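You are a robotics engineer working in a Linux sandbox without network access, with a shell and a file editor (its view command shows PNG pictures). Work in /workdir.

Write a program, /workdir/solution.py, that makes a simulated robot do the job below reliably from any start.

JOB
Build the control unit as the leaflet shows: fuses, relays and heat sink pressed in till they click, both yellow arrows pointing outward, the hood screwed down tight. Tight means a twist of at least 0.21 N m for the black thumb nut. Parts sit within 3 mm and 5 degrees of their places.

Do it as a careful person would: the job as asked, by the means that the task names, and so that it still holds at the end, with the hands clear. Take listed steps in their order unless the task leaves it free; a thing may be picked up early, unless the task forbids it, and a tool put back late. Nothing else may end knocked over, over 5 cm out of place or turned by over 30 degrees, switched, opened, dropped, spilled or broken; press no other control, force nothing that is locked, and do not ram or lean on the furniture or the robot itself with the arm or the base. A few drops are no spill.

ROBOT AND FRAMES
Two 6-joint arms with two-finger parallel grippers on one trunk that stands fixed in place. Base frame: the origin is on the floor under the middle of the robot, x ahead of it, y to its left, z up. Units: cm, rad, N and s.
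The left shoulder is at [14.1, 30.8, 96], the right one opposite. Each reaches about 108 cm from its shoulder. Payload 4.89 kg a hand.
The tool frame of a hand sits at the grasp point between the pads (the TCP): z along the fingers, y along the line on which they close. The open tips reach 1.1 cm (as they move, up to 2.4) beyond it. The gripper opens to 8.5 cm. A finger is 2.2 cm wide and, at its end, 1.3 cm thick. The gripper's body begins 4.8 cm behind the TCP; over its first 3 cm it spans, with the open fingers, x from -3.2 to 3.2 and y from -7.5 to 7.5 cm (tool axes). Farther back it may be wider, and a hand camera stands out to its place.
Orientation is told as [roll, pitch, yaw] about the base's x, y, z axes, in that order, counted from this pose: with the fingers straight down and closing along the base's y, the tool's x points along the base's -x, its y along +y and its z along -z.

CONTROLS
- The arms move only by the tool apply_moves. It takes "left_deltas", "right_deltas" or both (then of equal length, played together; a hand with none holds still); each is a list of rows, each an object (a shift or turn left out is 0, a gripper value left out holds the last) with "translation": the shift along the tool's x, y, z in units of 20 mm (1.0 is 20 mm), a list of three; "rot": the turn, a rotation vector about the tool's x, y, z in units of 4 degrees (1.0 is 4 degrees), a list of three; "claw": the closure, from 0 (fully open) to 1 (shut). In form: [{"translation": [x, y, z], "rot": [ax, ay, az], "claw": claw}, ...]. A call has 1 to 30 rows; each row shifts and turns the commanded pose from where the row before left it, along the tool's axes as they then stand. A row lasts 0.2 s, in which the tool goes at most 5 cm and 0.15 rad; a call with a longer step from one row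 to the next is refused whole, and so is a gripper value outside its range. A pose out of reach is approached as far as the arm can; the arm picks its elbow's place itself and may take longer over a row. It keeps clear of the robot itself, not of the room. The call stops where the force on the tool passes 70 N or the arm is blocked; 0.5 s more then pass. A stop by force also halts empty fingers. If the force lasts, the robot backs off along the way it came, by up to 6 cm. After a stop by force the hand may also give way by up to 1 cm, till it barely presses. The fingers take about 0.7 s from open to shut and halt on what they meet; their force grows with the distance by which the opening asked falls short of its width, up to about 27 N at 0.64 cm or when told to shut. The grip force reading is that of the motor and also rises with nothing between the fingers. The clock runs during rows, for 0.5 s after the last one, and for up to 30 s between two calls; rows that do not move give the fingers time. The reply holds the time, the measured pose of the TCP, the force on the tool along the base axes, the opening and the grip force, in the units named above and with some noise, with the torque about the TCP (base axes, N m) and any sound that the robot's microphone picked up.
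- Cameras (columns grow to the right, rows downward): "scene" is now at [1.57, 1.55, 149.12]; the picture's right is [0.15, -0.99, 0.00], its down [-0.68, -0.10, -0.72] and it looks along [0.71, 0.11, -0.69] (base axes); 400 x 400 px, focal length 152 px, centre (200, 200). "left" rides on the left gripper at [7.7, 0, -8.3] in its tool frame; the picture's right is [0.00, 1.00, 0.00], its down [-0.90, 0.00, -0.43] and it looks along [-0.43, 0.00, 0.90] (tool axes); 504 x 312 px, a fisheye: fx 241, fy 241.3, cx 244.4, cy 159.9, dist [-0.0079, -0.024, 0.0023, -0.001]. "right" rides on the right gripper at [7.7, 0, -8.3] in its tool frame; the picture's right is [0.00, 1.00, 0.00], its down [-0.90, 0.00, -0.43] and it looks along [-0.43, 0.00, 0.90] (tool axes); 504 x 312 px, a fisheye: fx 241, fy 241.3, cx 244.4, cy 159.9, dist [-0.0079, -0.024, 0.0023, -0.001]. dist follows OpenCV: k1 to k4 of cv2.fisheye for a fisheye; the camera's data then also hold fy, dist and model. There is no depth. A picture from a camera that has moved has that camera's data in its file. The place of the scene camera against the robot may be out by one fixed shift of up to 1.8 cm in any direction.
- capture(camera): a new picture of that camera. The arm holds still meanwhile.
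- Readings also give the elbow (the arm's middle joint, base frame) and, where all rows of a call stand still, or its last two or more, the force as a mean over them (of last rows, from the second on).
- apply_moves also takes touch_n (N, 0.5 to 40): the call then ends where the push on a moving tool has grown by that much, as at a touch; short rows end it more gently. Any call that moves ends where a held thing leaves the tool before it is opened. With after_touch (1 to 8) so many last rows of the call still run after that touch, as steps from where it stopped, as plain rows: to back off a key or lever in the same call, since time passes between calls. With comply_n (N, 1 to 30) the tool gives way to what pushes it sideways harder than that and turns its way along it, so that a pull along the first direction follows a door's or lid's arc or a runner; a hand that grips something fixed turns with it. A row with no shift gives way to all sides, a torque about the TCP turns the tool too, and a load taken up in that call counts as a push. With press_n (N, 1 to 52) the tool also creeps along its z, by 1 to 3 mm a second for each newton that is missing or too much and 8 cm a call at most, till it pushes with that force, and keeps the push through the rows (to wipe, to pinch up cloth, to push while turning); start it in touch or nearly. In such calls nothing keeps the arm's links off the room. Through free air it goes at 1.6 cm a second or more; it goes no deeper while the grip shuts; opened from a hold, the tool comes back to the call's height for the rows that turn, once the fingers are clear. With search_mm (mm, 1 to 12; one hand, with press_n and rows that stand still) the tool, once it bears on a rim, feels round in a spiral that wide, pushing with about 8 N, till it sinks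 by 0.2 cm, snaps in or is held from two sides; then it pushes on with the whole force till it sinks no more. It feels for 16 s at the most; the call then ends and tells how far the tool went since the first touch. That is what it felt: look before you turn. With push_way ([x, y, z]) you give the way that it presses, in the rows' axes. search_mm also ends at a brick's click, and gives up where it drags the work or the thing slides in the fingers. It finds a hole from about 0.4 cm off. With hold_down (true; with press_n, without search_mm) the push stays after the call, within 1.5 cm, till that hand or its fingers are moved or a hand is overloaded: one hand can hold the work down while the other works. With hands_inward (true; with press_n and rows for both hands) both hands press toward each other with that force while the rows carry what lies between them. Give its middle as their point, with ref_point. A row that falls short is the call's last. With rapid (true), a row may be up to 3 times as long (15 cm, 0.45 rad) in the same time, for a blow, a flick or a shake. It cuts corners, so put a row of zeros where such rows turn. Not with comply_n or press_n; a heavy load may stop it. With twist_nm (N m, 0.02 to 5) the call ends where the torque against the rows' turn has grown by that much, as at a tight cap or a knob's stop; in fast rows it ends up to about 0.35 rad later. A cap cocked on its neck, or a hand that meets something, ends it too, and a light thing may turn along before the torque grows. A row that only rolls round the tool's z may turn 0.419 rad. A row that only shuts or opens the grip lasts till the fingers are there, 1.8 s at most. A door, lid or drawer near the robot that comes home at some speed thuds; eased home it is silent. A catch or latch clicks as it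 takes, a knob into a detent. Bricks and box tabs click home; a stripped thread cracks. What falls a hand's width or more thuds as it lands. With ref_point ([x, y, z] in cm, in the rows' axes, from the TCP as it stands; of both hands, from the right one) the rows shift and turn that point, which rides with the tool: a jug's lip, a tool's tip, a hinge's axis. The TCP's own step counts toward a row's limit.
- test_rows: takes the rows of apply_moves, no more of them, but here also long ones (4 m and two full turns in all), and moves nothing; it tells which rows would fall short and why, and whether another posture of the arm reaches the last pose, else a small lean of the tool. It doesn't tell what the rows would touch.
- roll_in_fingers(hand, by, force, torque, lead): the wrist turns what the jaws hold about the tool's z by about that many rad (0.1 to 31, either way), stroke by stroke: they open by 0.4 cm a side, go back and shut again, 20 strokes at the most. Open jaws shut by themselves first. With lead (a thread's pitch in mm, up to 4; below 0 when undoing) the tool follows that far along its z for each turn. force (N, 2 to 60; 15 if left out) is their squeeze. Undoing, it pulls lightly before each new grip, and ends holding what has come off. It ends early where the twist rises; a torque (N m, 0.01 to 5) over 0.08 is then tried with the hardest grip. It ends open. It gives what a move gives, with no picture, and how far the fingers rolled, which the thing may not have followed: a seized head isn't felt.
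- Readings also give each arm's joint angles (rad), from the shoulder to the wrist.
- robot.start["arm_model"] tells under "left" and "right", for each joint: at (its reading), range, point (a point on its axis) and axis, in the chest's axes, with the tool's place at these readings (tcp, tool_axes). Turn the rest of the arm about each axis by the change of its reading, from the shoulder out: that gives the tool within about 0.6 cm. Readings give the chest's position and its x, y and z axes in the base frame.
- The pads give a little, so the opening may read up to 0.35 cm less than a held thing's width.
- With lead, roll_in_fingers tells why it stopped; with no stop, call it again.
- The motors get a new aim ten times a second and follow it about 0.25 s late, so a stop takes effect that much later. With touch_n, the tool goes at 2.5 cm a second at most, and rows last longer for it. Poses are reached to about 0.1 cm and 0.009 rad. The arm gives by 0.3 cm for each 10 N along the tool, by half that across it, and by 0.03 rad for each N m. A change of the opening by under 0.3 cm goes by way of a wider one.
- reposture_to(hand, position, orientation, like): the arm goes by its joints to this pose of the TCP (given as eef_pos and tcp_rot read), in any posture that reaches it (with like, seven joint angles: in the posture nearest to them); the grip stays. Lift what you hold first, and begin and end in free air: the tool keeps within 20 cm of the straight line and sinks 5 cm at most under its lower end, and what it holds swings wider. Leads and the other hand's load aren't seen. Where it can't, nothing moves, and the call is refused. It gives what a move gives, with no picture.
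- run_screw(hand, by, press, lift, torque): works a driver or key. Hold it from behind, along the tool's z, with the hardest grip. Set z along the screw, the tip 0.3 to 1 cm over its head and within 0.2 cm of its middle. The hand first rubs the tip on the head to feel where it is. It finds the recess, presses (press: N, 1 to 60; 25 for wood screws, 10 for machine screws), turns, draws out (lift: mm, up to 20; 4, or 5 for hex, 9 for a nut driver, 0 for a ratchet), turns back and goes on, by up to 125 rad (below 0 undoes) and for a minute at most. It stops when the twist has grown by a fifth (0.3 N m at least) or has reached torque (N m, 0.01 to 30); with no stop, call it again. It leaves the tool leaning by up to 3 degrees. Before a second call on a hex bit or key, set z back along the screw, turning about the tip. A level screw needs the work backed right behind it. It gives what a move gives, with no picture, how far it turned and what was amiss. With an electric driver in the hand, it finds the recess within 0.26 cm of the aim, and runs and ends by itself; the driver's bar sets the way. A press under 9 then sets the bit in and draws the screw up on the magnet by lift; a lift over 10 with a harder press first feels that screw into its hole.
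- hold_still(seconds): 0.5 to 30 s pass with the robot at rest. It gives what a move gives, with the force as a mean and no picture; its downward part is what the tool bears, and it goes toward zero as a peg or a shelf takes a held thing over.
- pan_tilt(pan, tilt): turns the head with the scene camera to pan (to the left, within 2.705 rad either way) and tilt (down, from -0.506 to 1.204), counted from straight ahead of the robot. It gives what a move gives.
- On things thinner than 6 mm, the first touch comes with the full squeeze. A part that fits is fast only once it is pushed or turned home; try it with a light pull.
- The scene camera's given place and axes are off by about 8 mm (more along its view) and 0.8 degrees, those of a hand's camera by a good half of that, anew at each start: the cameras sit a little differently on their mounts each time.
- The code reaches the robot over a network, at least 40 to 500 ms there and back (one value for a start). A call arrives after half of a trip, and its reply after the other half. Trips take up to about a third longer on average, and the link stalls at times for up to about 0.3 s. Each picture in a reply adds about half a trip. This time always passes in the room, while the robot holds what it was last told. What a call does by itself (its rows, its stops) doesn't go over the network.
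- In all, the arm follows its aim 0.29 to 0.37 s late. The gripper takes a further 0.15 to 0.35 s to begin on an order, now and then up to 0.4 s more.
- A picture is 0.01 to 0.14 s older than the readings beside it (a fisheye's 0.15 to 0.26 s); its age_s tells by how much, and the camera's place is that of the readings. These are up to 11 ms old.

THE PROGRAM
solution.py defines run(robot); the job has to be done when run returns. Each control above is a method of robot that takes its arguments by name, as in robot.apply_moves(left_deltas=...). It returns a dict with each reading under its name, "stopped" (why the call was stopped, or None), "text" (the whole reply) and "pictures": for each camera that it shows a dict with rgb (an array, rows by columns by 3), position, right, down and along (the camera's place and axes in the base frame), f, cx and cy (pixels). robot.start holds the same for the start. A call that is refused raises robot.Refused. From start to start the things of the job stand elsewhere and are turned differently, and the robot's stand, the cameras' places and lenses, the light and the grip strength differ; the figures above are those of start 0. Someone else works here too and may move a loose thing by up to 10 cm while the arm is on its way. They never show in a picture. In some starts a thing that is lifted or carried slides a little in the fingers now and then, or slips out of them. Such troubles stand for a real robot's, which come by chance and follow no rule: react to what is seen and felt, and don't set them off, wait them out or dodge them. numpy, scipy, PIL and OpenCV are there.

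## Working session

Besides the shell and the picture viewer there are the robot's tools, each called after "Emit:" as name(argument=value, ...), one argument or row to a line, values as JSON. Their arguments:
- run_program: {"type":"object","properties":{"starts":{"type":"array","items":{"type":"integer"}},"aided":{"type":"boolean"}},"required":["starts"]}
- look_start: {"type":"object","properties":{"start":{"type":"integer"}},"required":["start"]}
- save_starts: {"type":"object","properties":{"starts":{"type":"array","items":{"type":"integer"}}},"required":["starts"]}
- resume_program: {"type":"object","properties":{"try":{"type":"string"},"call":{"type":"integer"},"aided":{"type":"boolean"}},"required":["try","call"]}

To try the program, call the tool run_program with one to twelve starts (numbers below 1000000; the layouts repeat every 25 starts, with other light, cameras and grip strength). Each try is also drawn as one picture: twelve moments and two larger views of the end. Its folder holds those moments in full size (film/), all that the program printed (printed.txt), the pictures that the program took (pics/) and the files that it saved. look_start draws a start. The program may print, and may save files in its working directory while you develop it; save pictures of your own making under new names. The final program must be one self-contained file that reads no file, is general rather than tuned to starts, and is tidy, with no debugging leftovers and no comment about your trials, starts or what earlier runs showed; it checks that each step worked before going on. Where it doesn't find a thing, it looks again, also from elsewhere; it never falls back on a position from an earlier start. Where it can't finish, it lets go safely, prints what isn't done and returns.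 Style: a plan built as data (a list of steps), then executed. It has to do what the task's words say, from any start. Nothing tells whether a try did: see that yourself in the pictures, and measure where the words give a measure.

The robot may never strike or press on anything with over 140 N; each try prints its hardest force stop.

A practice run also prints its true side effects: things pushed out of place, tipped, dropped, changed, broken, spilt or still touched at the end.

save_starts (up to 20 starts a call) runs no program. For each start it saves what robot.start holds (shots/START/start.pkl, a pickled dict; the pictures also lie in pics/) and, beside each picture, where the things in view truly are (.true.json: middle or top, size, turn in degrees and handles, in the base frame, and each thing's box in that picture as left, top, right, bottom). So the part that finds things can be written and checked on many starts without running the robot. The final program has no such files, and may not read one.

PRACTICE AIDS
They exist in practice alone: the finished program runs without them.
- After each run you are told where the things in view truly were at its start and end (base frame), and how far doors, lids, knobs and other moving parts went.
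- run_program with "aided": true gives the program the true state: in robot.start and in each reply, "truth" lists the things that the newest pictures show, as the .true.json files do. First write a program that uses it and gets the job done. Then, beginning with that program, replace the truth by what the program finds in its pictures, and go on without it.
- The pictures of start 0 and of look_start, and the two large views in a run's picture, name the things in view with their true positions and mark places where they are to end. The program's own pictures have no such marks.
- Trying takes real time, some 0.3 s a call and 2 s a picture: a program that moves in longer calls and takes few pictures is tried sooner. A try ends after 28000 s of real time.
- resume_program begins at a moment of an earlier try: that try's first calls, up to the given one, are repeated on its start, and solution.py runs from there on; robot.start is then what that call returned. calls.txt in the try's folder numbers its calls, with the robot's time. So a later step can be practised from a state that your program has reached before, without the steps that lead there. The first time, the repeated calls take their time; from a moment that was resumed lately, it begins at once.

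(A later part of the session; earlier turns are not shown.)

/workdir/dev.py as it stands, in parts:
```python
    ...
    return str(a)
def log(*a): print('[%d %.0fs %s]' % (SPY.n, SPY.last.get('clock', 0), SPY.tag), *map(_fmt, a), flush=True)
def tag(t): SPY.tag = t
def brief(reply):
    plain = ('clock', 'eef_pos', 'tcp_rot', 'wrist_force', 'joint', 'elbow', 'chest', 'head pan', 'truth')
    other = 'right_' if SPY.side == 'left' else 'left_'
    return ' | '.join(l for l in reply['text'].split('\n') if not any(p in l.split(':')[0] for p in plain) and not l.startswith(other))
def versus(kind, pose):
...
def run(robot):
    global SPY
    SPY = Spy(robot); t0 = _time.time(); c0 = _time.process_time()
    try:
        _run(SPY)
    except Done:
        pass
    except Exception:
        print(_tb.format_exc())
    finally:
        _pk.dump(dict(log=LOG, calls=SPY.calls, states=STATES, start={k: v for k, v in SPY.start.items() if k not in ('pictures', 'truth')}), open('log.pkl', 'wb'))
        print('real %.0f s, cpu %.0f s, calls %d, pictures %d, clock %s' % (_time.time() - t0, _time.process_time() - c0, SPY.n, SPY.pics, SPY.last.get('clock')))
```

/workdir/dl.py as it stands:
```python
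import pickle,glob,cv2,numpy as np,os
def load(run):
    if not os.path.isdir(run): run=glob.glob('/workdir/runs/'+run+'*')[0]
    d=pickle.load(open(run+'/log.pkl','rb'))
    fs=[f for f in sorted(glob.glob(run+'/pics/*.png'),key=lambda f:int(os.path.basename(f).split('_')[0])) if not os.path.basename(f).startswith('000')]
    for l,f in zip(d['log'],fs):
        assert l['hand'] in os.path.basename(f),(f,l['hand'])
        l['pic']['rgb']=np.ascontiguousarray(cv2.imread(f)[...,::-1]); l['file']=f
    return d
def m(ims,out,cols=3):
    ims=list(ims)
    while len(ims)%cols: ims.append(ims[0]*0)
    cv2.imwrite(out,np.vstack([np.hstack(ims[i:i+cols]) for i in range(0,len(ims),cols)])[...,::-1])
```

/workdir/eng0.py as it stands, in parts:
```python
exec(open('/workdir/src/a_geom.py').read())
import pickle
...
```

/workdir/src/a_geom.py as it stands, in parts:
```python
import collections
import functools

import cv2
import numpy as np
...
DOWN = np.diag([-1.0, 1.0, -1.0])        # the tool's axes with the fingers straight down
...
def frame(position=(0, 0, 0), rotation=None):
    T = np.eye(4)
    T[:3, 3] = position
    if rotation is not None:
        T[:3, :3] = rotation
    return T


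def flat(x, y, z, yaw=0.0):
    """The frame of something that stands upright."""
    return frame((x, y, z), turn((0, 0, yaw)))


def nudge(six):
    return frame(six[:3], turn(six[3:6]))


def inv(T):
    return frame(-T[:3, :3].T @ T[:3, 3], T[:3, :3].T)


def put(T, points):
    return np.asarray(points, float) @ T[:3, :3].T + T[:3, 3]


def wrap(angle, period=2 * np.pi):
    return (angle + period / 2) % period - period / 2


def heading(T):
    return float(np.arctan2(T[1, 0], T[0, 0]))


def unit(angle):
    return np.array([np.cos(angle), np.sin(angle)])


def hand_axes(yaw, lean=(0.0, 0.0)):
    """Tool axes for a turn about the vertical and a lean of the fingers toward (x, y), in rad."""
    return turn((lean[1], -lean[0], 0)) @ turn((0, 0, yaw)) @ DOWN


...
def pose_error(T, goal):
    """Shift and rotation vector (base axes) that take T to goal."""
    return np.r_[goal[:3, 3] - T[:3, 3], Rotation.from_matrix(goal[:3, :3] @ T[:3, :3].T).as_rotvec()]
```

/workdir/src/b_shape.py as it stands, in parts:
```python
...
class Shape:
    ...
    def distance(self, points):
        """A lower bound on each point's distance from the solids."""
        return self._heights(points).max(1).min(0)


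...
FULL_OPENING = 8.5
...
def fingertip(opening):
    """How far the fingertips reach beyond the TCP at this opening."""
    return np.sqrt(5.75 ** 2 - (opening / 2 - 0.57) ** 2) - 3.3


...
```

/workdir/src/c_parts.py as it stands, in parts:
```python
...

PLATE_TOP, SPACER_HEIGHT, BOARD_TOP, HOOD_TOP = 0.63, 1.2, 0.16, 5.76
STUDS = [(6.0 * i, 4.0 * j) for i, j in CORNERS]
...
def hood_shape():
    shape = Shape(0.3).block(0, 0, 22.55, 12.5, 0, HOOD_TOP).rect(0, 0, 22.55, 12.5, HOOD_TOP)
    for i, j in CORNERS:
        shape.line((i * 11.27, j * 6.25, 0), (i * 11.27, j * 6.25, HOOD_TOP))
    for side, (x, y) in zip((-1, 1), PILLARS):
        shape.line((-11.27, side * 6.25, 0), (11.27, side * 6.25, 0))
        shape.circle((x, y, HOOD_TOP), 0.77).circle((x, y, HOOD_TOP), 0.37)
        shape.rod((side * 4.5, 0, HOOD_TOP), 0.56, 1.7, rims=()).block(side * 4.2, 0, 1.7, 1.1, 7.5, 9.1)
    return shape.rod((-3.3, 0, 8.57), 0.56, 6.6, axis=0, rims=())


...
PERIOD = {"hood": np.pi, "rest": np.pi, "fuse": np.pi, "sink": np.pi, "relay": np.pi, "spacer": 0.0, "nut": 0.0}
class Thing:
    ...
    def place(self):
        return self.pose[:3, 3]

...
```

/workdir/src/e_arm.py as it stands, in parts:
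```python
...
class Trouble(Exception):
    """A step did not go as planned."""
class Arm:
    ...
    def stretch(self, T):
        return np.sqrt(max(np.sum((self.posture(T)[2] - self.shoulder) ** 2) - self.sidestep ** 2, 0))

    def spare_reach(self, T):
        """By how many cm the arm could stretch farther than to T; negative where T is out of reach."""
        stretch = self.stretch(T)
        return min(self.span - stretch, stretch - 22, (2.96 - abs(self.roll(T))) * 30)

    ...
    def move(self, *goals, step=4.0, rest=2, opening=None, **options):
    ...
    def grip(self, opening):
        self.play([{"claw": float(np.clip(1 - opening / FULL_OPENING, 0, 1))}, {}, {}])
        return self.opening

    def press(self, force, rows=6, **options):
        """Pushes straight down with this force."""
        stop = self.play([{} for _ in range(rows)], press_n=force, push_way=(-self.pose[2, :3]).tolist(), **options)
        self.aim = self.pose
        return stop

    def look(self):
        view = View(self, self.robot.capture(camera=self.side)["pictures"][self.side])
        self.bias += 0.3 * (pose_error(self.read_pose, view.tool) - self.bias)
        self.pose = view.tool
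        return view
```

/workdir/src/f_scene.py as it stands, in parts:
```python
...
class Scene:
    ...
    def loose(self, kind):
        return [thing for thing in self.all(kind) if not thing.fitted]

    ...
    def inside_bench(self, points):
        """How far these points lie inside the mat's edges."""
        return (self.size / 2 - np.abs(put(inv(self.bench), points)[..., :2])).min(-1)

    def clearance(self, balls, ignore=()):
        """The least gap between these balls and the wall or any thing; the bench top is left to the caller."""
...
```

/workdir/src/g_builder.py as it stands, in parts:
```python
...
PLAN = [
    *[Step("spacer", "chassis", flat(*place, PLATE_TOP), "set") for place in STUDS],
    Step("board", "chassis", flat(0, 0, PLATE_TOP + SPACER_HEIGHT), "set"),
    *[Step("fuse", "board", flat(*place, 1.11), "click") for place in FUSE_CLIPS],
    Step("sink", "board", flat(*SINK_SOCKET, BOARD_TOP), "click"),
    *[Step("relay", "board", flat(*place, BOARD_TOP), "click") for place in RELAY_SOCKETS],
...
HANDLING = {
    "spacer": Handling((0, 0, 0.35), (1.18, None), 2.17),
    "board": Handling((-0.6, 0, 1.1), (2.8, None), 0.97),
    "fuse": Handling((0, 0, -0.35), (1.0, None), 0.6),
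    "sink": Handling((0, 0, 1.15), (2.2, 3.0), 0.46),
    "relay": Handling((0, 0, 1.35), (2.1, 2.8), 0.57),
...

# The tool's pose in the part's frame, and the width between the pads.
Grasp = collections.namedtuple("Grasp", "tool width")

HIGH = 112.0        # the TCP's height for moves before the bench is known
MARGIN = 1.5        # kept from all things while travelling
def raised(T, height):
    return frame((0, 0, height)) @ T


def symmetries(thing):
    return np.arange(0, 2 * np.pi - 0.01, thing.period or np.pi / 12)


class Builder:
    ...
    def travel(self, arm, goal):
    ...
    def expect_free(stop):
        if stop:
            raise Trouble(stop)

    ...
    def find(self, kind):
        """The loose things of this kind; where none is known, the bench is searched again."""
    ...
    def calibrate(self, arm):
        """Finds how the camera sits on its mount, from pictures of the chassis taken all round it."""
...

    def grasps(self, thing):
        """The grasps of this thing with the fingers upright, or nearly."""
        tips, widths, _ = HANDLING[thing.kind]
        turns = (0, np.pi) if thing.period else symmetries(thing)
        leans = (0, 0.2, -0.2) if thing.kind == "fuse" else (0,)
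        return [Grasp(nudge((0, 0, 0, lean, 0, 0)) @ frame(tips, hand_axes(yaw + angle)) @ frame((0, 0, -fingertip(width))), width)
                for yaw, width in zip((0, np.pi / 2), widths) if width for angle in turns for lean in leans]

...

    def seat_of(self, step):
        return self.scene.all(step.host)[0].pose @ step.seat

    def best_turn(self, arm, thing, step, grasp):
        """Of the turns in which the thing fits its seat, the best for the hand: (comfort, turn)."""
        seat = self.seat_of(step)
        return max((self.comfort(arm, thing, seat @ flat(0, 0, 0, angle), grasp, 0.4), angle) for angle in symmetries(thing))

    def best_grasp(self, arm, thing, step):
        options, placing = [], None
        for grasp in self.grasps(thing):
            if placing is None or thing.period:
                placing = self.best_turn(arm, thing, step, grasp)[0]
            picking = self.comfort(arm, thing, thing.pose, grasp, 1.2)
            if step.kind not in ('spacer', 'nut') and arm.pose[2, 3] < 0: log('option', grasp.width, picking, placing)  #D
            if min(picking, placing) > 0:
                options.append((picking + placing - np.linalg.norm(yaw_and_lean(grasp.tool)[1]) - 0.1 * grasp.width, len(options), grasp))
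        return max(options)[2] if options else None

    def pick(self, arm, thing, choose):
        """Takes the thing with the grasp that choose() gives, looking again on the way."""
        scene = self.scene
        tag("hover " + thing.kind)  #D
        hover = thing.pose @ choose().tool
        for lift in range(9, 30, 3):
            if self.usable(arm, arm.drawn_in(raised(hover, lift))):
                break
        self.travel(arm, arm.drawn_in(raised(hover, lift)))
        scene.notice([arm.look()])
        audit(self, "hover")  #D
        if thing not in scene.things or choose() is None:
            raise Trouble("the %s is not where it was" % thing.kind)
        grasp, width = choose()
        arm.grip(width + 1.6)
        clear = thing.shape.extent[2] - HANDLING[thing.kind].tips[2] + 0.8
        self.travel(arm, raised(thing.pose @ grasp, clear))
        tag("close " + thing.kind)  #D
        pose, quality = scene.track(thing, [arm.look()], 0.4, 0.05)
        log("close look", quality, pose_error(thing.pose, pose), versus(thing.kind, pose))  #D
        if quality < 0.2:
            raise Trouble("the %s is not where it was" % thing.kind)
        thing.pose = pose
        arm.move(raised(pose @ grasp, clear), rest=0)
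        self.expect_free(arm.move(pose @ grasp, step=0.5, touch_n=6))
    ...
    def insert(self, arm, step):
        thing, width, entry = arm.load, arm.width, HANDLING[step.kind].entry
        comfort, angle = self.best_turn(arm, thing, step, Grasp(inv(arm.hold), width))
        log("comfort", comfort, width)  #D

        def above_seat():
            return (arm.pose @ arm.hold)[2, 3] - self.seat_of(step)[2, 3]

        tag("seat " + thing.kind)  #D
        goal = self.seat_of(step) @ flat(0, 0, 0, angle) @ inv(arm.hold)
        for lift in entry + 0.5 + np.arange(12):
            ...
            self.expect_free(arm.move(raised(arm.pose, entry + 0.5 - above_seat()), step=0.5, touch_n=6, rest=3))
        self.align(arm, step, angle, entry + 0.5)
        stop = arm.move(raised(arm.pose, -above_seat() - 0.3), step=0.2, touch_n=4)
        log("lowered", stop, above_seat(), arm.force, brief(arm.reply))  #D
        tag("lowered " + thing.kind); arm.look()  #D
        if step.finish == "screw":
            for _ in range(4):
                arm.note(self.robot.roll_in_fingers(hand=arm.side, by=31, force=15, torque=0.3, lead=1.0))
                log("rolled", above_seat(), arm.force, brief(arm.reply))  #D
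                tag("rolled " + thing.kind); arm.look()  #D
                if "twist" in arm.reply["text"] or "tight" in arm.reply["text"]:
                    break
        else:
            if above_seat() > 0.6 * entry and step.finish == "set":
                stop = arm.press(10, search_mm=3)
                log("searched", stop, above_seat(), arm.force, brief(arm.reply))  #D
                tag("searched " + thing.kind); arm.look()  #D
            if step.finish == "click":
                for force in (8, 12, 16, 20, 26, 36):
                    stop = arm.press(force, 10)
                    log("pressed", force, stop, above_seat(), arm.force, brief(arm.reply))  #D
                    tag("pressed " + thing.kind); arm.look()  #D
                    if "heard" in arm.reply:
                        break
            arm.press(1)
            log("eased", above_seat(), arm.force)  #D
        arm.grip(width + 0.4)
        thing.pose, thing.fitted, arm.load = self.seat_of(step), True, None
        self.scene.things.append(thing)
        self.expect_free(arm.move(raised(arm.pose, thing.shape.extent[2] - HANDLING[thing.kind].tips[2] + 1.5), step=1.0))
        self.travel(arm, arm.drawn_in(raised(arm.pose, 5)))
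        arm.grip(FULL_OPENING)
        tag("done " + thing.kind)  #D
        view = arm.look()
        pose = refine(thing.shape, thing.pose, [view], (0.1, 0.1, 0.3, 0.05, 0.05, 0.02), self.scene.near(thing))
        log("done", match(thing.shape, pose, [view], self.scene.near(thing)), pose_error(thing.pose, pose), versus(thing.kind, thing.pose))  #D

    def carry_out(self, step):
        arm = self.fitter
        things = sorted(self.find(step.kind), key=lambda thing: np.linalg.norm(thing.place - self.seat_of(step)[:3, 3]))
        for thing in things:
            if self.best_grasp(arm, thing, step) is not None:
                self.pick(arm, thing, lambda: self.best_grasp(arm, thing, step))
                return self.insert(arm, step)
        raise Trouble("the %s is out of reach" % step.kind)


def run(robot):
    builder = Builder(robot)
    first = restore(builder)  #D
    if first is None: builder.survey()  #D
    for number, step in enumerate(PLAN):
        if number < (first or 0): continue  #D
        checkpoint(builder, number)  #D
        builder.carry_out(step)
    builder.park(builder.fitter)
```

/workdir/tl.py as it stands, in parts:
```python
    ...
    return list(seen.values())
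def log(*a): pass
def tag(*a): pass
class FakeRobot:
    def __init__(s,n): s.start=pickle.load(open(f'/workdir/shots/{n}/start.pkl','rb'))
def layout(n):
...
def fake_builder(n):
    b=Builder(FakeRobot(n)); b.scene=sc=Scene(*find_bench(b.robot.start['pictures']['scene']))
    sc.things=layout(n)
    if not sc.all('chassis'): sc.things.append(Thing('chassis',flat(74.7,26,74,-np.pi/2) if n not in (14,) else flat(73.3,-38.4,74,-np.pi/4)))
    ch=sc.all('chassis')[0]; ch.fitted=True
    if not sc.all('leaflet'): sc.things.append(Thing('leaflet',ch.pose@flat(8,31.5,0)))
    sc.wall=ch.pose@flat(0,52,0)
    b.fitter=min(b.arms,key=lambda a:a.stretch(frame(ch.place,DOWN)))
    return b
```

```bash
cd /workdir && python - <<'E'
p='src/g_builder.py'; s=open(p).read()
a=s.index('    def grasps(self'); b=s.index('    def seat_of')
s=s[:a]+'''    def grasps(self, thing, lean=0.0):
        """The grasps of this thing in which the fingers lean by this much along their pads."""
        tips, widths, _ = HANDLING[thing.kind]
        turns = (0, np.pi) if thing.period else symmetries(thing)
        rolls = {"fuse": (0, 0.2, -0.2), "hood": (0, 0.3, -0.3, 0.55, -0.55) if lean else (0,)}.get(thing.kind, (0,))
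        middle = frame((0, 0, HANDLE_HEIGHT if thing.kind == "hood" else 0))
        return [Grasp(middle @ nudge((0, 0, 0, roll, 0, 0)) @ inv(middle) @ frame(tips, hand_axes(yaw + angle))
                      @ nudge((side * (1.1 - 1.3 * lean), 0, 0, 0, -side * lean, 0)) @ frame((-side * 1.1, 0, -fingertip(width))), width)
                for yaw, width in zip((0, np.pi / 2), widths) if width
                for angle in turns for roll in rolls for side in ((-1, 1) if lean else (1,))]

    def comfort(self, arm, thing, pose, grasp, slack):
        """How well the hand fits round the thing at this pose; below zero where it does not."""
        T = pose @ grasp.tool
        if min(arm.spare_reach(T), arm.spare_reach(raised(T, 4))) < 0.5:
            return -10
        balls = arm.balls(T, grasp.width + slack)
        own = (thing.shape.distance(put(inv(pose), balls[:, :3])) - balls[:, 3]).min()
        large = balls[balls[:, 3] > 1]
        gap = min(self.scene.clearance(balls, [thing]), (large[:, 2] - large[:, 3]).min() - self.scene.level - 1, 10 * own + 0.5)
        return gap + 0.1 if gap < -0.1 else min(gap + 0.1, 0.9) + 0.03 * (np.pi - abs(arm.roll(T)))

'''+s[b:]
a=s.index('    def best_grasp('); b=s.index('    def pick(')
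s=s[:a]+'''    def best_grasp(self, thing, step, pose=None, slack=1.2):
        """The fitting hand's best grasp to take the thing from this pose straight to its seat, or None."""
        options, placing = [], None
        for grasp in self.grasps(thing):
            picking = self.comfort(self.fitter, thing, thing.pose if pose is None else pose, grasp, slack)
            if picking > 0:
                if placing is None or thing.period:
                    placing = self.best_turn(self.fitter, thing, step, grasp)[0]
                if placing > 0:
                    options.append((picking + placing - lean_of(grasp.tool) - 0.1 * grasp.width, len(options), grasp))
        return max(options)[2] if options else None

    def any_grasp(self, arm, thing):
        """This arm's most upright grasp of the thing, or None."""
        for lean in (0, 0.2, 0.35, 0.5, 0.65, 0.78):
            options = [(self.comfort(arm, thing, thing.pose, grasp, 1.2), grasp) for grasp in self.grasps(thing, lean)]
            options = [(comfort - lean_of(grasp.tool), i, grasp) for i, (comfort, grasp) in enumerate(options) if comfort > 0.2]
            if options:
                return max(options)[2]
        return None

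    def free_spot(self, arm, step):
        """The nearest pose on the mat where arm can leave its load for the fitting hand."""
        thing, scene, grasp = arm.load, self.scene, Grasp(inv(arm.hold), arm.width)
        x, y, _ = (arm.pose @ arm.hold)[:3, 3]
        yaw = heading(arm.pose @ arm.hold)
        shifts = [(0, 0)] + [reach * unit(angle) for reach in range(2, 50, 2) for angle in np.linspace(0, 2 * np.pi, 6 + 2 * reach)[1:]]
        spots = [(np.hypot(*shift) + 8 * abs(swing), *shift, swing) for shift in shifts for swing in (0, 0.5, -0.5, 1.1, -1.1)]
        for _, dx, dy, swing in sorted(spots):
            pose = flat(x + dx, y + dy, scene.level + (0.5 if thing.kind == "fuse" else 0), yaw + swing)
            balls = np.c_[put(pose, thing.shape.balls[:, :3]), thing.shape.balls[:, 3]]
            if (self.fitter.stretch(frame(pose[:3, 3] + (0, 0, HANDLING[thing.kind].tips[2] + 10), DOWN)) < self.fitter.span - 1.5
                    and scene.inside_bench(balls[:, :3]).min() > 4 and scene.clearance(balls) > 2.5
                    and self.comfort(arm, thing, pose, grasp, 2) > 0.6 and self.best_grasp(thing, step, pose, 3) is not None):
                return pose
        raise Trouble("there is no room to put the %s down" % thing.kind)

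    def release(self, arm, pose, slack):
        thing = arm.load
        arm.grip(arm.width + slack)
        thing.pose, arm.load = pose, None
        self.scene.things.append(thing)
        self.expect_free(arm.move(raised(arm.pose, headroom(thing) + 0.7), step=1.0, rest=0))

    def put_down(self, arm, step):
        spot = self.free_spot(arm, step)
        log("spot", spot[:3, 3], heading(spot))  #D
        self.travel(arm, raised(spot, MARGIN + 0.3) @ inv(arm.hold))
        arm.move(raised(spot, -1.0) @ inv(arm.hold), step=0.3, touch_n=4)
        log("down", pose_error(arm.pose @ arm.hold, spot))  #D
        self.release(arm, spot, 1.6)

    def fetch(self, thing, step):
        """Moves a thing to where the fitting hand can take it upright."""
        for arm in sorted(self.arms, key=lambda arm: arm is not self.fitter):
            if self.any_grasp(arm, thing) is not None:
                if not arm.calibrated:
                    self.calibrate(arm)
                self.pick(arm, thing, lambda: self.any_grasp(arm, thing))
                return self.put_down(arm, step)
        raise Trouble("the %s is out of reach" % thing.kind)

'''+s[b:]
s=s.replace('''def symmetries(thing):''','''def lean_of(T):
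    return np.arccos(np.clip(-T[2, 2], -1, 1))


def headroom(thing):
    """How far the hand must rise from its grasp for the fingertips to pass over the thing."""
    return thing.shape.extent[2] - HANDLING[thing.kind].tips[2] + 0.8


def symmetries(thing):''')
s=s.replace("        clear = thing.shape.extent[2] - HANDLING[thing.kind].tips[2] + 0.8\n","        clear = headroom(thing)\n        log('grasp', arm.side, width, lean_of(grasp), arm.roll(thing.pose @ grasp))  #D\n")
s=s.replace('''        arm.grip(width + 0.4)
        thing.pose, thing.fitted, arm.load = self.seat_of(step), True, None
        self.scene.things.append(thing)
        self.expect_free(arm.move(raised(arm.pose, thing.shape.extent[2] - HANDLING[thing.kind].tips[2] + 1.5), step=1.0))
''','''        thing.fitted = True
        self.release(arm, self.seat_of(step), 0.4)
''')
s=s.replace('''            if above_seat() > 0.6 * entry and step.finish == "set":
''','''            if above_seat() > 0.15 and step.finish == "set":
                stop = arm.press(8, 8)
                log("pushed", stop, above_seat(), arm.force, brief(arm.reply))  #D
            if above_seat() > 0.25 and step.finish == "set":
''')
a=s.index('    def carry_out(self'); b=s.index('def run(')
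s=s[:a]+'''    def carry_out(self, step):
        things = sorted(self.find(step.kind), key=lambda thing: np.linalg.norm(thing.place - self.seat_of(step)[:3, 3]))
        thing = next((thing for thing in things if self.best_grasp(thing, step) is not None), None)
        if thing is None:
            thing = things[0]
            self.fetch(thing, step)
        self.pick(self.fitter, thing, lambda: self.best_grasp(thing, step))
        self.insert(self.fitter, step)


'''+s[b:]
s=s.replace('''        builder.carry_out(step)
''','''        for attempt in range(3):
            try:
                builder.carry_out(step)
                break
            except Trouble as trouble:
                log("TROUBLE", trouble)  #D
                if attempt == 2 or any(arm.load for arm in builder.arms):
                    tag("trouble")  #D
                    for _ in range(2):
                        builder.busy.look()
                        builder.busy.grip(FULL_OPENING)
                    raise
                builder.busy.grip(builder.busy.opening + 1)
                builder.busy.move(raised(builder.busy.pose, 3))
                builder.busy.grip(FULL_OPENING)
''')
s=s.replace('''                log("rolled", above_seat(), arm.force, brief(arm.reply))  #D
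''','''                arm.aim = arm.pose
                log("rolled", above_seat(), arm.force, brief(arm.reply))  #D
''')
s=s.replace('''                if "twist" in arm.reply["text"] or "tight" in arm.reply["text"]:
''','''                if above_seat() < 0.05 and _ > 1:
''')
open(p,'w').write(s)
p='src/c_parts.py'; s=open(p).read()
s=s.replace("PLATE_TOP, SPACER_HEIGHT, BOARD_TOP, HOOD_TOP = 0.63, 1.2, 0.16, 5.76","PLATE_TOP, SPACER_HEIGHT, BOARD_TOP, HOOD_TOP, HANDLE_HEIGHT = 0.63, 1.2, 0.16, 5.76, 8.57").replace("(-3.3, 0, 8.57)","(-3.3, 0, HANDLE_HEIGHT)")
open(p,'w').write(s)
p='dev.py'; s=open(p).read()
s=s.replace("def log(*a): print('[%d %.0fs %s]' % (SPY.n, SPY.last.get('clock', 0), SPY.tag), *map(_fmt, a), flush=True)","""def log(*a):
    t = ' '.join(map(_fmt, a)).replace("the force on the tool changed by as much as was asked; the commanded pose now lies on the row's line, as far along as the tool got", 'TOUCH')
    for side in ('left', 'right'): t = t.replace(side + '_wrist_torque', 'tq').replace(side + '_gripper_width', 'w').replace(side + '_finger_force', 'ff').replace(side + '_mean force', 'mf').replace(' (%s hand)' % side, '')
    print('[%d %.0fs %s]' % (SPY.n, SPY.last.get('clock', 0), SPY.tag), t, flush=True)""")
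s=s.replace("and not l.startswith(other))","and not l.startswith(other) and not l.startswith('stopped in row'))")
s=s.replace("""        print('real %.0f s""","""        print('.' * 2500)
        print('real %.0f s""") if 0 else s
open(p,'w').write(s)
E
cat > t6.py <<'E'
from tl import *
for n in range(25):
    t0=time.time(); b=fake_builder(n); arm=b.fitter; out=[]
    for step in PLAN:
        th=b.scene.loose(step.kind)
        if not th:
            t=Thing(step.kind,b.seat_of(step)); t.fitted=True; b.scene.things.append(t); continue
        t=th[0]; g=b.best_grasp(t,step)
        if g is None:
            for a in sorted(b.arms,key=lambda a:a is not b.fitter):
                g=b.any_grasp(a,t)
                if g is not None: break
            if g is None: out.append('**%s NONE'%t.kind)
            else:
                a.load,a.hold,a.width,a.pose=t,inv(g.tool),g.width,t.pose@g.tool; b.scene.things.remove(t)
                try: sp=b.free_spot(a,step); r='%.0fcm/%.1f'%(np.linalg.norm(sp[:2,3]-t.place[:2]),wrap(heading(sp)-heading(t.pose)))
                except Trouble: r='**nospot'
                b.scene.things.append(t); a.load=None
                out.append('%s %s w%.1f lean %.0f roll %.1f %s'%(t.kind,'' if a is arm else 'HELPER',g.width,np.degrees(lean_of(g.tool)),a.roll(a.pose),r))
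        t.pose,t.fitted=b.seat_of(step),True
    print(n,arm.side,'%.1fs'%(time.time()-t0),'; '.join(out))
E
sed -i 's/if n not in (14,) else/if n not in (14,21) else/' tl.py; python t6.py
```

```text
0 left 1.0s fan  w1.5 lean 11 roll 0.7 4cm/0.0; hood  w1.1 lean 21 roll -0.4 8cm/0.0
1 left 1.8s relay  w2.8 lean 11 roll 0.7 4cm/0.0; hood HELPER w1.1 lean 33 roll -0.9 30cm/0.5
2 right 1.3s hood  w1.1 lean 33 roll 0.6 16cm/0.0; nut  w2.8 lean 20 roll 0.1 12cm/0.0
3 left 0.9s relay  w2.1 lean 11 roll -0.5 4cm/0.0; hood  w1.1 lean 21 roll 1.3 12cm/0.0
4 left 0.7s hood  w1.1 lean 21 roll 0.5 12cm/0.0
5 left 1.2s inlet  w2.0 lean 37 roll -0.5 14cm/0.0; hood  w1.1 lean 21 roll 1.4 18cm/0.0
6 left 2.9s inlet  w2.0 lean 11 roll 0.1 4cm/0.0; hood  w1.1 lean 37 roll 0.9 48cm/-0.5; nut  w2.8 lean 11 roll 0.1 6cm/0.0
7 left 1.3s spacer  w1.2 lean 11 roll -0.0 4cm/0.0; relay  w2.8 lean 20 roll -0.7 8cm/0.0; hood  w1.1 lean 33 roll -0.3 12cm/0.0; nut  w2.8 lean 11 roll 0.1 4cm/0.0
8 left 0.7s relay  w2.1 lean 11 roll 0.3 6cm/0.0; hood  w1.1 lean 33 roll 1.2 14cm/0.0
9 right 3.3s fan  w5.0 lean 20 roll 0.6 6cm/0.0; hood  w1.1 lean 37 roll 0.7 **nospot; nut  w2.8 lean 29 roll -0.2 14cm/0.0
10 right 1.3s hood  w1.1 lean 21 roll -1.1 20cm/1.1
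11 right 1.2s fan  w1.5 lean 37 roll -0.3 16cm/0.0; hood  w1.1 lean 33 roll 0.7 22cm/0.0
12 left 1.5s relay  w2.8 lean 20 roll 0.9 8cm/0.0; hood  w1.1 lean 21 roll 1.4 24cm/0.0
13 left 2.0s hood  w1.1 lean 21 roll 1.1 42cm/0.0
14 right 1.5s hood  w1.1 lean 33 roll 0.8 16cm/0.0; nut  w2.8 lean 45 roll 0.1 16cm/0.0; nut  w2.8 lean 29 roll -0.0 12cm/0.0
15 left 2.9s inlet  w5.0 lean 11 roll 0.2 8cm/0.0; hood HELPER w1.1 lean 21 roll -0.9 **nospot
16 right 0.8s hood  w1.1 lean 21 roll 0.8 12cm/0.0; nut  w2.8 lean 20 roll -0.2 12cm/0.0
17 left 0.8s fan  w1.5 lean 0 roll 0.2 0cm/-0.5
18 right 1.9s inlet  w2.0 lean 20 roll 0.3 10cm/0.0; fan  w1.5 lean 11 roll -0.1 6cm/0.0; hood  w1.1 lean 42 roll 0.8 36cm/0.0
19 left 1.2s relay  w2.1 lean 11 roll 0.3 8cm/0.0; hood HELPER w1.1 lean 29 roll -0.2 20cm/0.0; nut  w2.8 lean 29 roll -0.0 12cm/0.0
20 left 0.8s inlet  w2.0 lean 20 roll 0.1 10cm/0.0; hood  w1.1 lean 33 roll 1.2 16cm/0.0
21 right 1.4s hood  w1.1 lean 33 roll 0.4 22cm/0.0; nut  w2.8 lean 29 roll 0.1 12cm/0.0
22 left 1.1s inlet  w5.0 lean 11 roll -0.4 2cm/0.0; hood  w1.1 lean 33 roll 1.0 16cm/-1.1; nut  w2.8 lean 11 roll 0.2 8cm/0.0
23 left 1.0s relay  w2.8 lean 11 roll -0.5 2cm/0.0; hood  w1.1 lean 21 roll 1.5 12cm/0.0
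24 left 0.7s hood  w1.1 lean 21 roll 1.0 8cm/-0.5
```

```bash
cd /workdir && python - <<'E'
p='src/g_builder.py'; s=open(p).read()
a=s.index('    def grasps(self'); b=s.index('    def comfort')
s=s[:a]+s[b:]
s=s.replace('''# The tool's pose in the part's frame, and the width between the pads.
Grasp = collections.namedtuple("Grasp", "tool width")
''','''# The tool's pose in the part's frame, the width between the pads, and how far the fingers lean along the pads.
Grasp = collections.namedtuple("Grasp", "tool width lean")
''')
s=s.replace('''def symmetries(thing):
    return np.arange(0, 2 * np.pi - 0.01, thing.period or np.pi / 12)
''','''def symmetries(kind):
    return np.arange(0, 2 * np.pi - 0.01, PERIOD.get(kind, 2 * np.pi) or np.pi / 12)


def drawback(grasp):
    return 3 * lean_of(grasp.tool) - abs(grasp.lean) + 0.1 * grasp.width


@functools.lru_cache(None)
def grasps(kind):
    """The ways to grip a part, the plainest first. Round bars may also be gripped from the side."""
    tips, widths, _ = HANDLING[kind]
    turns = symmetries(kind) if PERIOD.get(kind) == 0 else (0, np.pi)
    rolls = {"fuse": (0, 0.2, -0.2), "hood": (0, 0.2, -0.2, 0.4, -0.4, 0.6, -0.6)}.get(kind, (0,))
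    bar = frame((0, 0, HANDLE_HEIGHT if kind == "hood" else 0))
    found = []
    for yaw, width in zip((0, np.pi / 2), widths):
        for angle, roll, lean in itertools.product(turns if width else (), rolls, LEANS):
            corner = np.copysign(1.1, lean)           # the pad's lowest corner stays at the height of the tips
            tool = (bar @ nudge((0, 0, 0, roll, 0, 0)) @ inv(bar) @ frame(tips, hand_axes(yaw + angle))
                    @ nudge((corner - 1.3 * lean, 0, 0, 0, -lean, 0)) @ frame((-corner, 0, -fingertip(width))))
            found.append(Grasp(tool, width, lean))
    return sorted(found, key=drawback)
''')
s=s.replace("HIGH = 112.0 ","LEANS = (0, 0.2, -0.2, 0.35, -0.35, 0.5, -0.5, 0.65, -0.65, 0.78, -0.78)\nHIGH = 112.0 ")
s=s.replace("for angle in symmetries(thing))","for angle in symmetries(thing.kind))")
a=s.index('    def best_grasp('); b=s.index('    def free_spot(')
s=s[:a]+'''    def best_grasp(self, arm, thing, step=None, pose=None, slack=1.2):
        """The arm's best grasp of the thing, or None. Given a step, it must also serve to fit the thing."""
        best, placing = (-np.inf, None), None
        for grasp in grasps(thing.kind):
            if 2 - drawback(grasp) < best[0] or (step and grasp.lean and thing.kind != "hood"):
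                continue
            picking = self.comfort(arm, thing, thing.pose if pose is None else pose, grasp, slack)
            if picking > 0:
                if placing is None or thing.period:
                    placing = self.best_turn(arm, thing, step, grasp)[0] if step else 1
                if placing > 0 and picking + placing - drawback(grasp) > best[0]:
                    best = picking + placing - drawback(grasp), grasp
        return best[1]

'''+s[b:]
s=s.replace("Grasp(inv(arm.hold), arm.width)","Grasp(inv(arm.hold), arm.width, 0)").replace("Grasp(inv(arm.hold), width)","Grasp(inv(arm.hold), width, 0)")
s=s.replace("self.best_grasp(thing, step, pose, 3) is not None","self.best_grasp(self.fitter, thing, step, pose, 3)")
s=s.replace("grasp, width = choose()","grasp, width, _ = choose()")
s=s.replace("hover = thing.pose @ choose().tool","hover = thing.pose @ self.best_grasp(arm, thing, step).tool")
s=s.replace('''    def pick(self, arm, thing, choose):
        """Takes the thing with the grasp that choose() gives, looking again on the way."""
        scene = self.scene
''','''    def pick(self, arm, thing, step=None):
        """Takes the thing, looking at it twice on the way."""
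        scene = self.scene
        if not arm.calibrated:
            self.calibrate(arm)
''')
s=s.replace("if thing not in scene.things or choose() is None:","choice = thing in scene.things and self.best_grasp(arm, thing, step)\n        if not choice:").replace("grasp, width, _ = choose()","grasp, width, _ = choice")
a=s.index('    def fetch('); b=s.index('    def pick(')
s=s[:a]+s[b:]
a=s.index('    def carry_out(self'); b=s.index('def run(')
s=s[:a]+'''    def take(self, step):
        """Picks up a part for this step; one that cannot go straight to its seat is first put within easy reach."""
        things = sorted(self.find(step.kind), key=lambda thing: np.linalg.norm(thing.place - self.seat_of(step)[:3, 3]))
        arms = sorted(self.arms, key=lambda arm: arm is not self.fitter)
        for arm, thing in itertools.product(arms if step.kind == "hood" else arms[:1], things):
            if self.best_grasp(arm, thing, step):
                self.pick(arm, thing, step)
                return arm
        for arm, thing in itertools.product(arms, things):
            if self.best_grasp(arm, thing):
                self.pick(arm, thing)
                self.put_down(arm, step)
                self.pick(self.fitter, thing, step)
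                return self.fitter
        raise Trouble("the %s is out of reach" % step.kind)

    def carry_out(self, step):
        self.insert(self.take(step), step)


'''+s[b:]
open(p,'w').write(s)
p='src/a_geom.py'; s=open(p).read()
s=s.replace("import functools\n","import functools\nimport itertools\n")
open(p,'w').write(s)
E
cat > t6.py <<'E'
from tl import *
for n in range(25):
    t0=time.time(); b=fake_builder(n); arm=b.fitter; out=[]
    arms=sorted(b.arms,key=lambda a:a is not b.fitter)
    for step in PLAN:
        th=b.scene.loose(step.kind)
        if not th:
            t=Thing(step.kind,b.seat_of(step)); t.fitted=True; b.scene.things.append(t); continue
        t=th[0]
        for a in (arms if t.kind=='hood' else arms[:1]):
            g=b.best_grasp(a,t,step)
            if g: break
        if g and (t.kind=='hood' or lean_of(g.tool)>0.01): out.append('%s direct %s lean %.2f tot %.0f roll %.1f'%(t.kind,'' if a is arm else 'HELPER',g.lean,np.degrees(lean_of(g.tool)),a.roll(t.pose@g.tool)))
        if g is None:
            for a in arms:
                g=b.best_grasp(a,t)
                if g is not None: break
            if g is None: out.append('**%s NONE'%t.kind)
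            else:
                a.load,a.hold,a.width,a.pose=t,inv(g.tool),g.width,t.pose@g.tool; b.scene.things.remove(t)
                try: sp=b.free_spot(a,step); r='%.0fcm/%.1f'%(np.linalg.norm(sp[:2,3]-t.place[:2]),wrap(heading(sp)-heading(t.pose)))
                except Trouble: r='**nospot'
                b.scene.things.append(t); a.load=None
                out.append('%s %s w%.1f lean %.0f roll %.1f %s'%(t.kind,'' if a is arm else 'HELPER',g.width,np.degrees(lean_of(g.tool)),a.roll(a.pose),r))
        t.pose,t.fitted=b.seat_of(step),True
    print(n,arm.side,'%.1fs'%(time.time()-t0),'; '.join(out))
E
python t6.py; python build.py fill
```

```text
0 left 1.4s fan  w1.5 lean 11 roll 0.7 4cm/0.0; hood direct  lean 0.20 tot 16 roll -0.4
1 left 1.1s relay  w2.1 lean 11 roll -1.0 4cm/0.0; hood direct HELPER lean 0.50 tot 31 roll -0.9
2 right 1.2s hood direct  lean 0.35 tot 23 roll 0.6; nut  w2.8 lean 20 roll 0.1 12cm/0.0
3 left 0.8s relay  w2.1 lean 11 roll -0.5 4cm/0.0; hood direct  lean 0.35 tot 23 roll 1.4
4 left 0.9s hood direct  lean 0.20 tot 16 roll 0.5
5 left 1.4s inlet  w2.0 lean 37 roll -0.5 14cm/0.0; hood direct  lean 0.20 tot 16 roll 1.4
6 left 1.3s inlet  w2.0 lean 11 roll 0.1 4cm/0.0; hood direct  lean 0.50 tot 31 roll 0.8; nut  w2.8 lean 11 roll 0.1 6cm/0.0
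7 left 1.7s spacer  w1.2 lean 11 roll -0.0 4cm/0.0; relay  w2.1 lean 20 roll 0.9 8cm/0.0; hood direct  lean 0.35 tot 23 roll -0.3; nut  w2.8 lean 11 roll 0.1 4cm/0.0
8 left 1.0s relay  w2.1 lean 11 roll 0.3 6cm/0.0; hood direct  lean 0.50 tot 31 roll 1.2
9 right 1.6s fan  w1.5 lean 20 roll -1.0 6cm/0.0; hood direct  lean 0.50 tot 36 roll 0.7; nut  w2.8 lean 29 roll -0.2 14cm/0.0
10 right 0.8s hood direct  lean 0.35 tot 23 roll -1.1
11 right 1.1s fan  w1.5 lean 37 roll -0.3 16cm/0.0; hood direct  lean 0.35 tot 30 roll 0.7
12 left 1.2s relay  w2.8 lean 20 roll 0.9 8cm/0.0; hood direct  lean -0.20 tot 16 roll -1.6
13 left 0.8s hood direct  lean 0.20 tot 16 roll 1.1
14 right 1.8s hood direct  lean 0.35 tot 23 roll 0.8; nut  w2.8 lean 45 roll 0.1 16cm/0.0; nut  w2.8 lean 29 roll -0.0 12cm/0.0
15 left 1.1s inlet  w5.0 lean 11 roll 0.2 8cm/0.0; hood direct HELPER lean 0.35 tot 23 roll -0.9
16 right 1.1s hood direct  lean 0.35 tot 23 roll 0.8; nut  w2.8 lean 20 roll -0.2 12cm/0.0
17 left 0.9s fan  w1.5 lean 0 roll 0.2 0cm/-0.5; hood direct  lean 0.00 tot 0 roll 1.1
18 right 1.4s inlet  w2.0 lean 20 roll 0.3 10cm/0.0; fan  w1.5 lean 11 roll -0.1 6cm/0.0; hood direct  lean 0.50 tot 44 roll 0.8
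19 left 1.3s relay  w2.1 lean 11 roll 0.3 8cm/0.0; hood direct HELPER lean 0.50 tot 29 roll -0.2; nut  w2.8 lean 29 roll -0.0 12cm/0.0
20 left 0.7s inlet  w2.0 lean 20 roll 0.1 10cm/0.0; hood direct  lean 0.50 tot 36 roll 1.3
21 right 1.5s hood direct  lean 0.65 tot 39 roll 0.4; nut  w2.8 lean 29 roll 0.1 12cm/0.0
22 left 1.0s inlet  w2.0 lean 11 roll 1.2 2cm/0.0; hood direct  lean 0.35 tot 30 roll 1.1; nut  w2.8 lean 11 roll 0.2 8cm/0.0
23 left 0.6s fuse direct  lean 0.00 tot 11 roll 1.2; relay  w2.1 lean 11 roll 1.2 2cm/0.0; hood direct  lean -0.50 tot 31 roll -1.6
24 left 0.5s hood direct  lean 0.20 tot 16 roll 1.0
1460 lines
```

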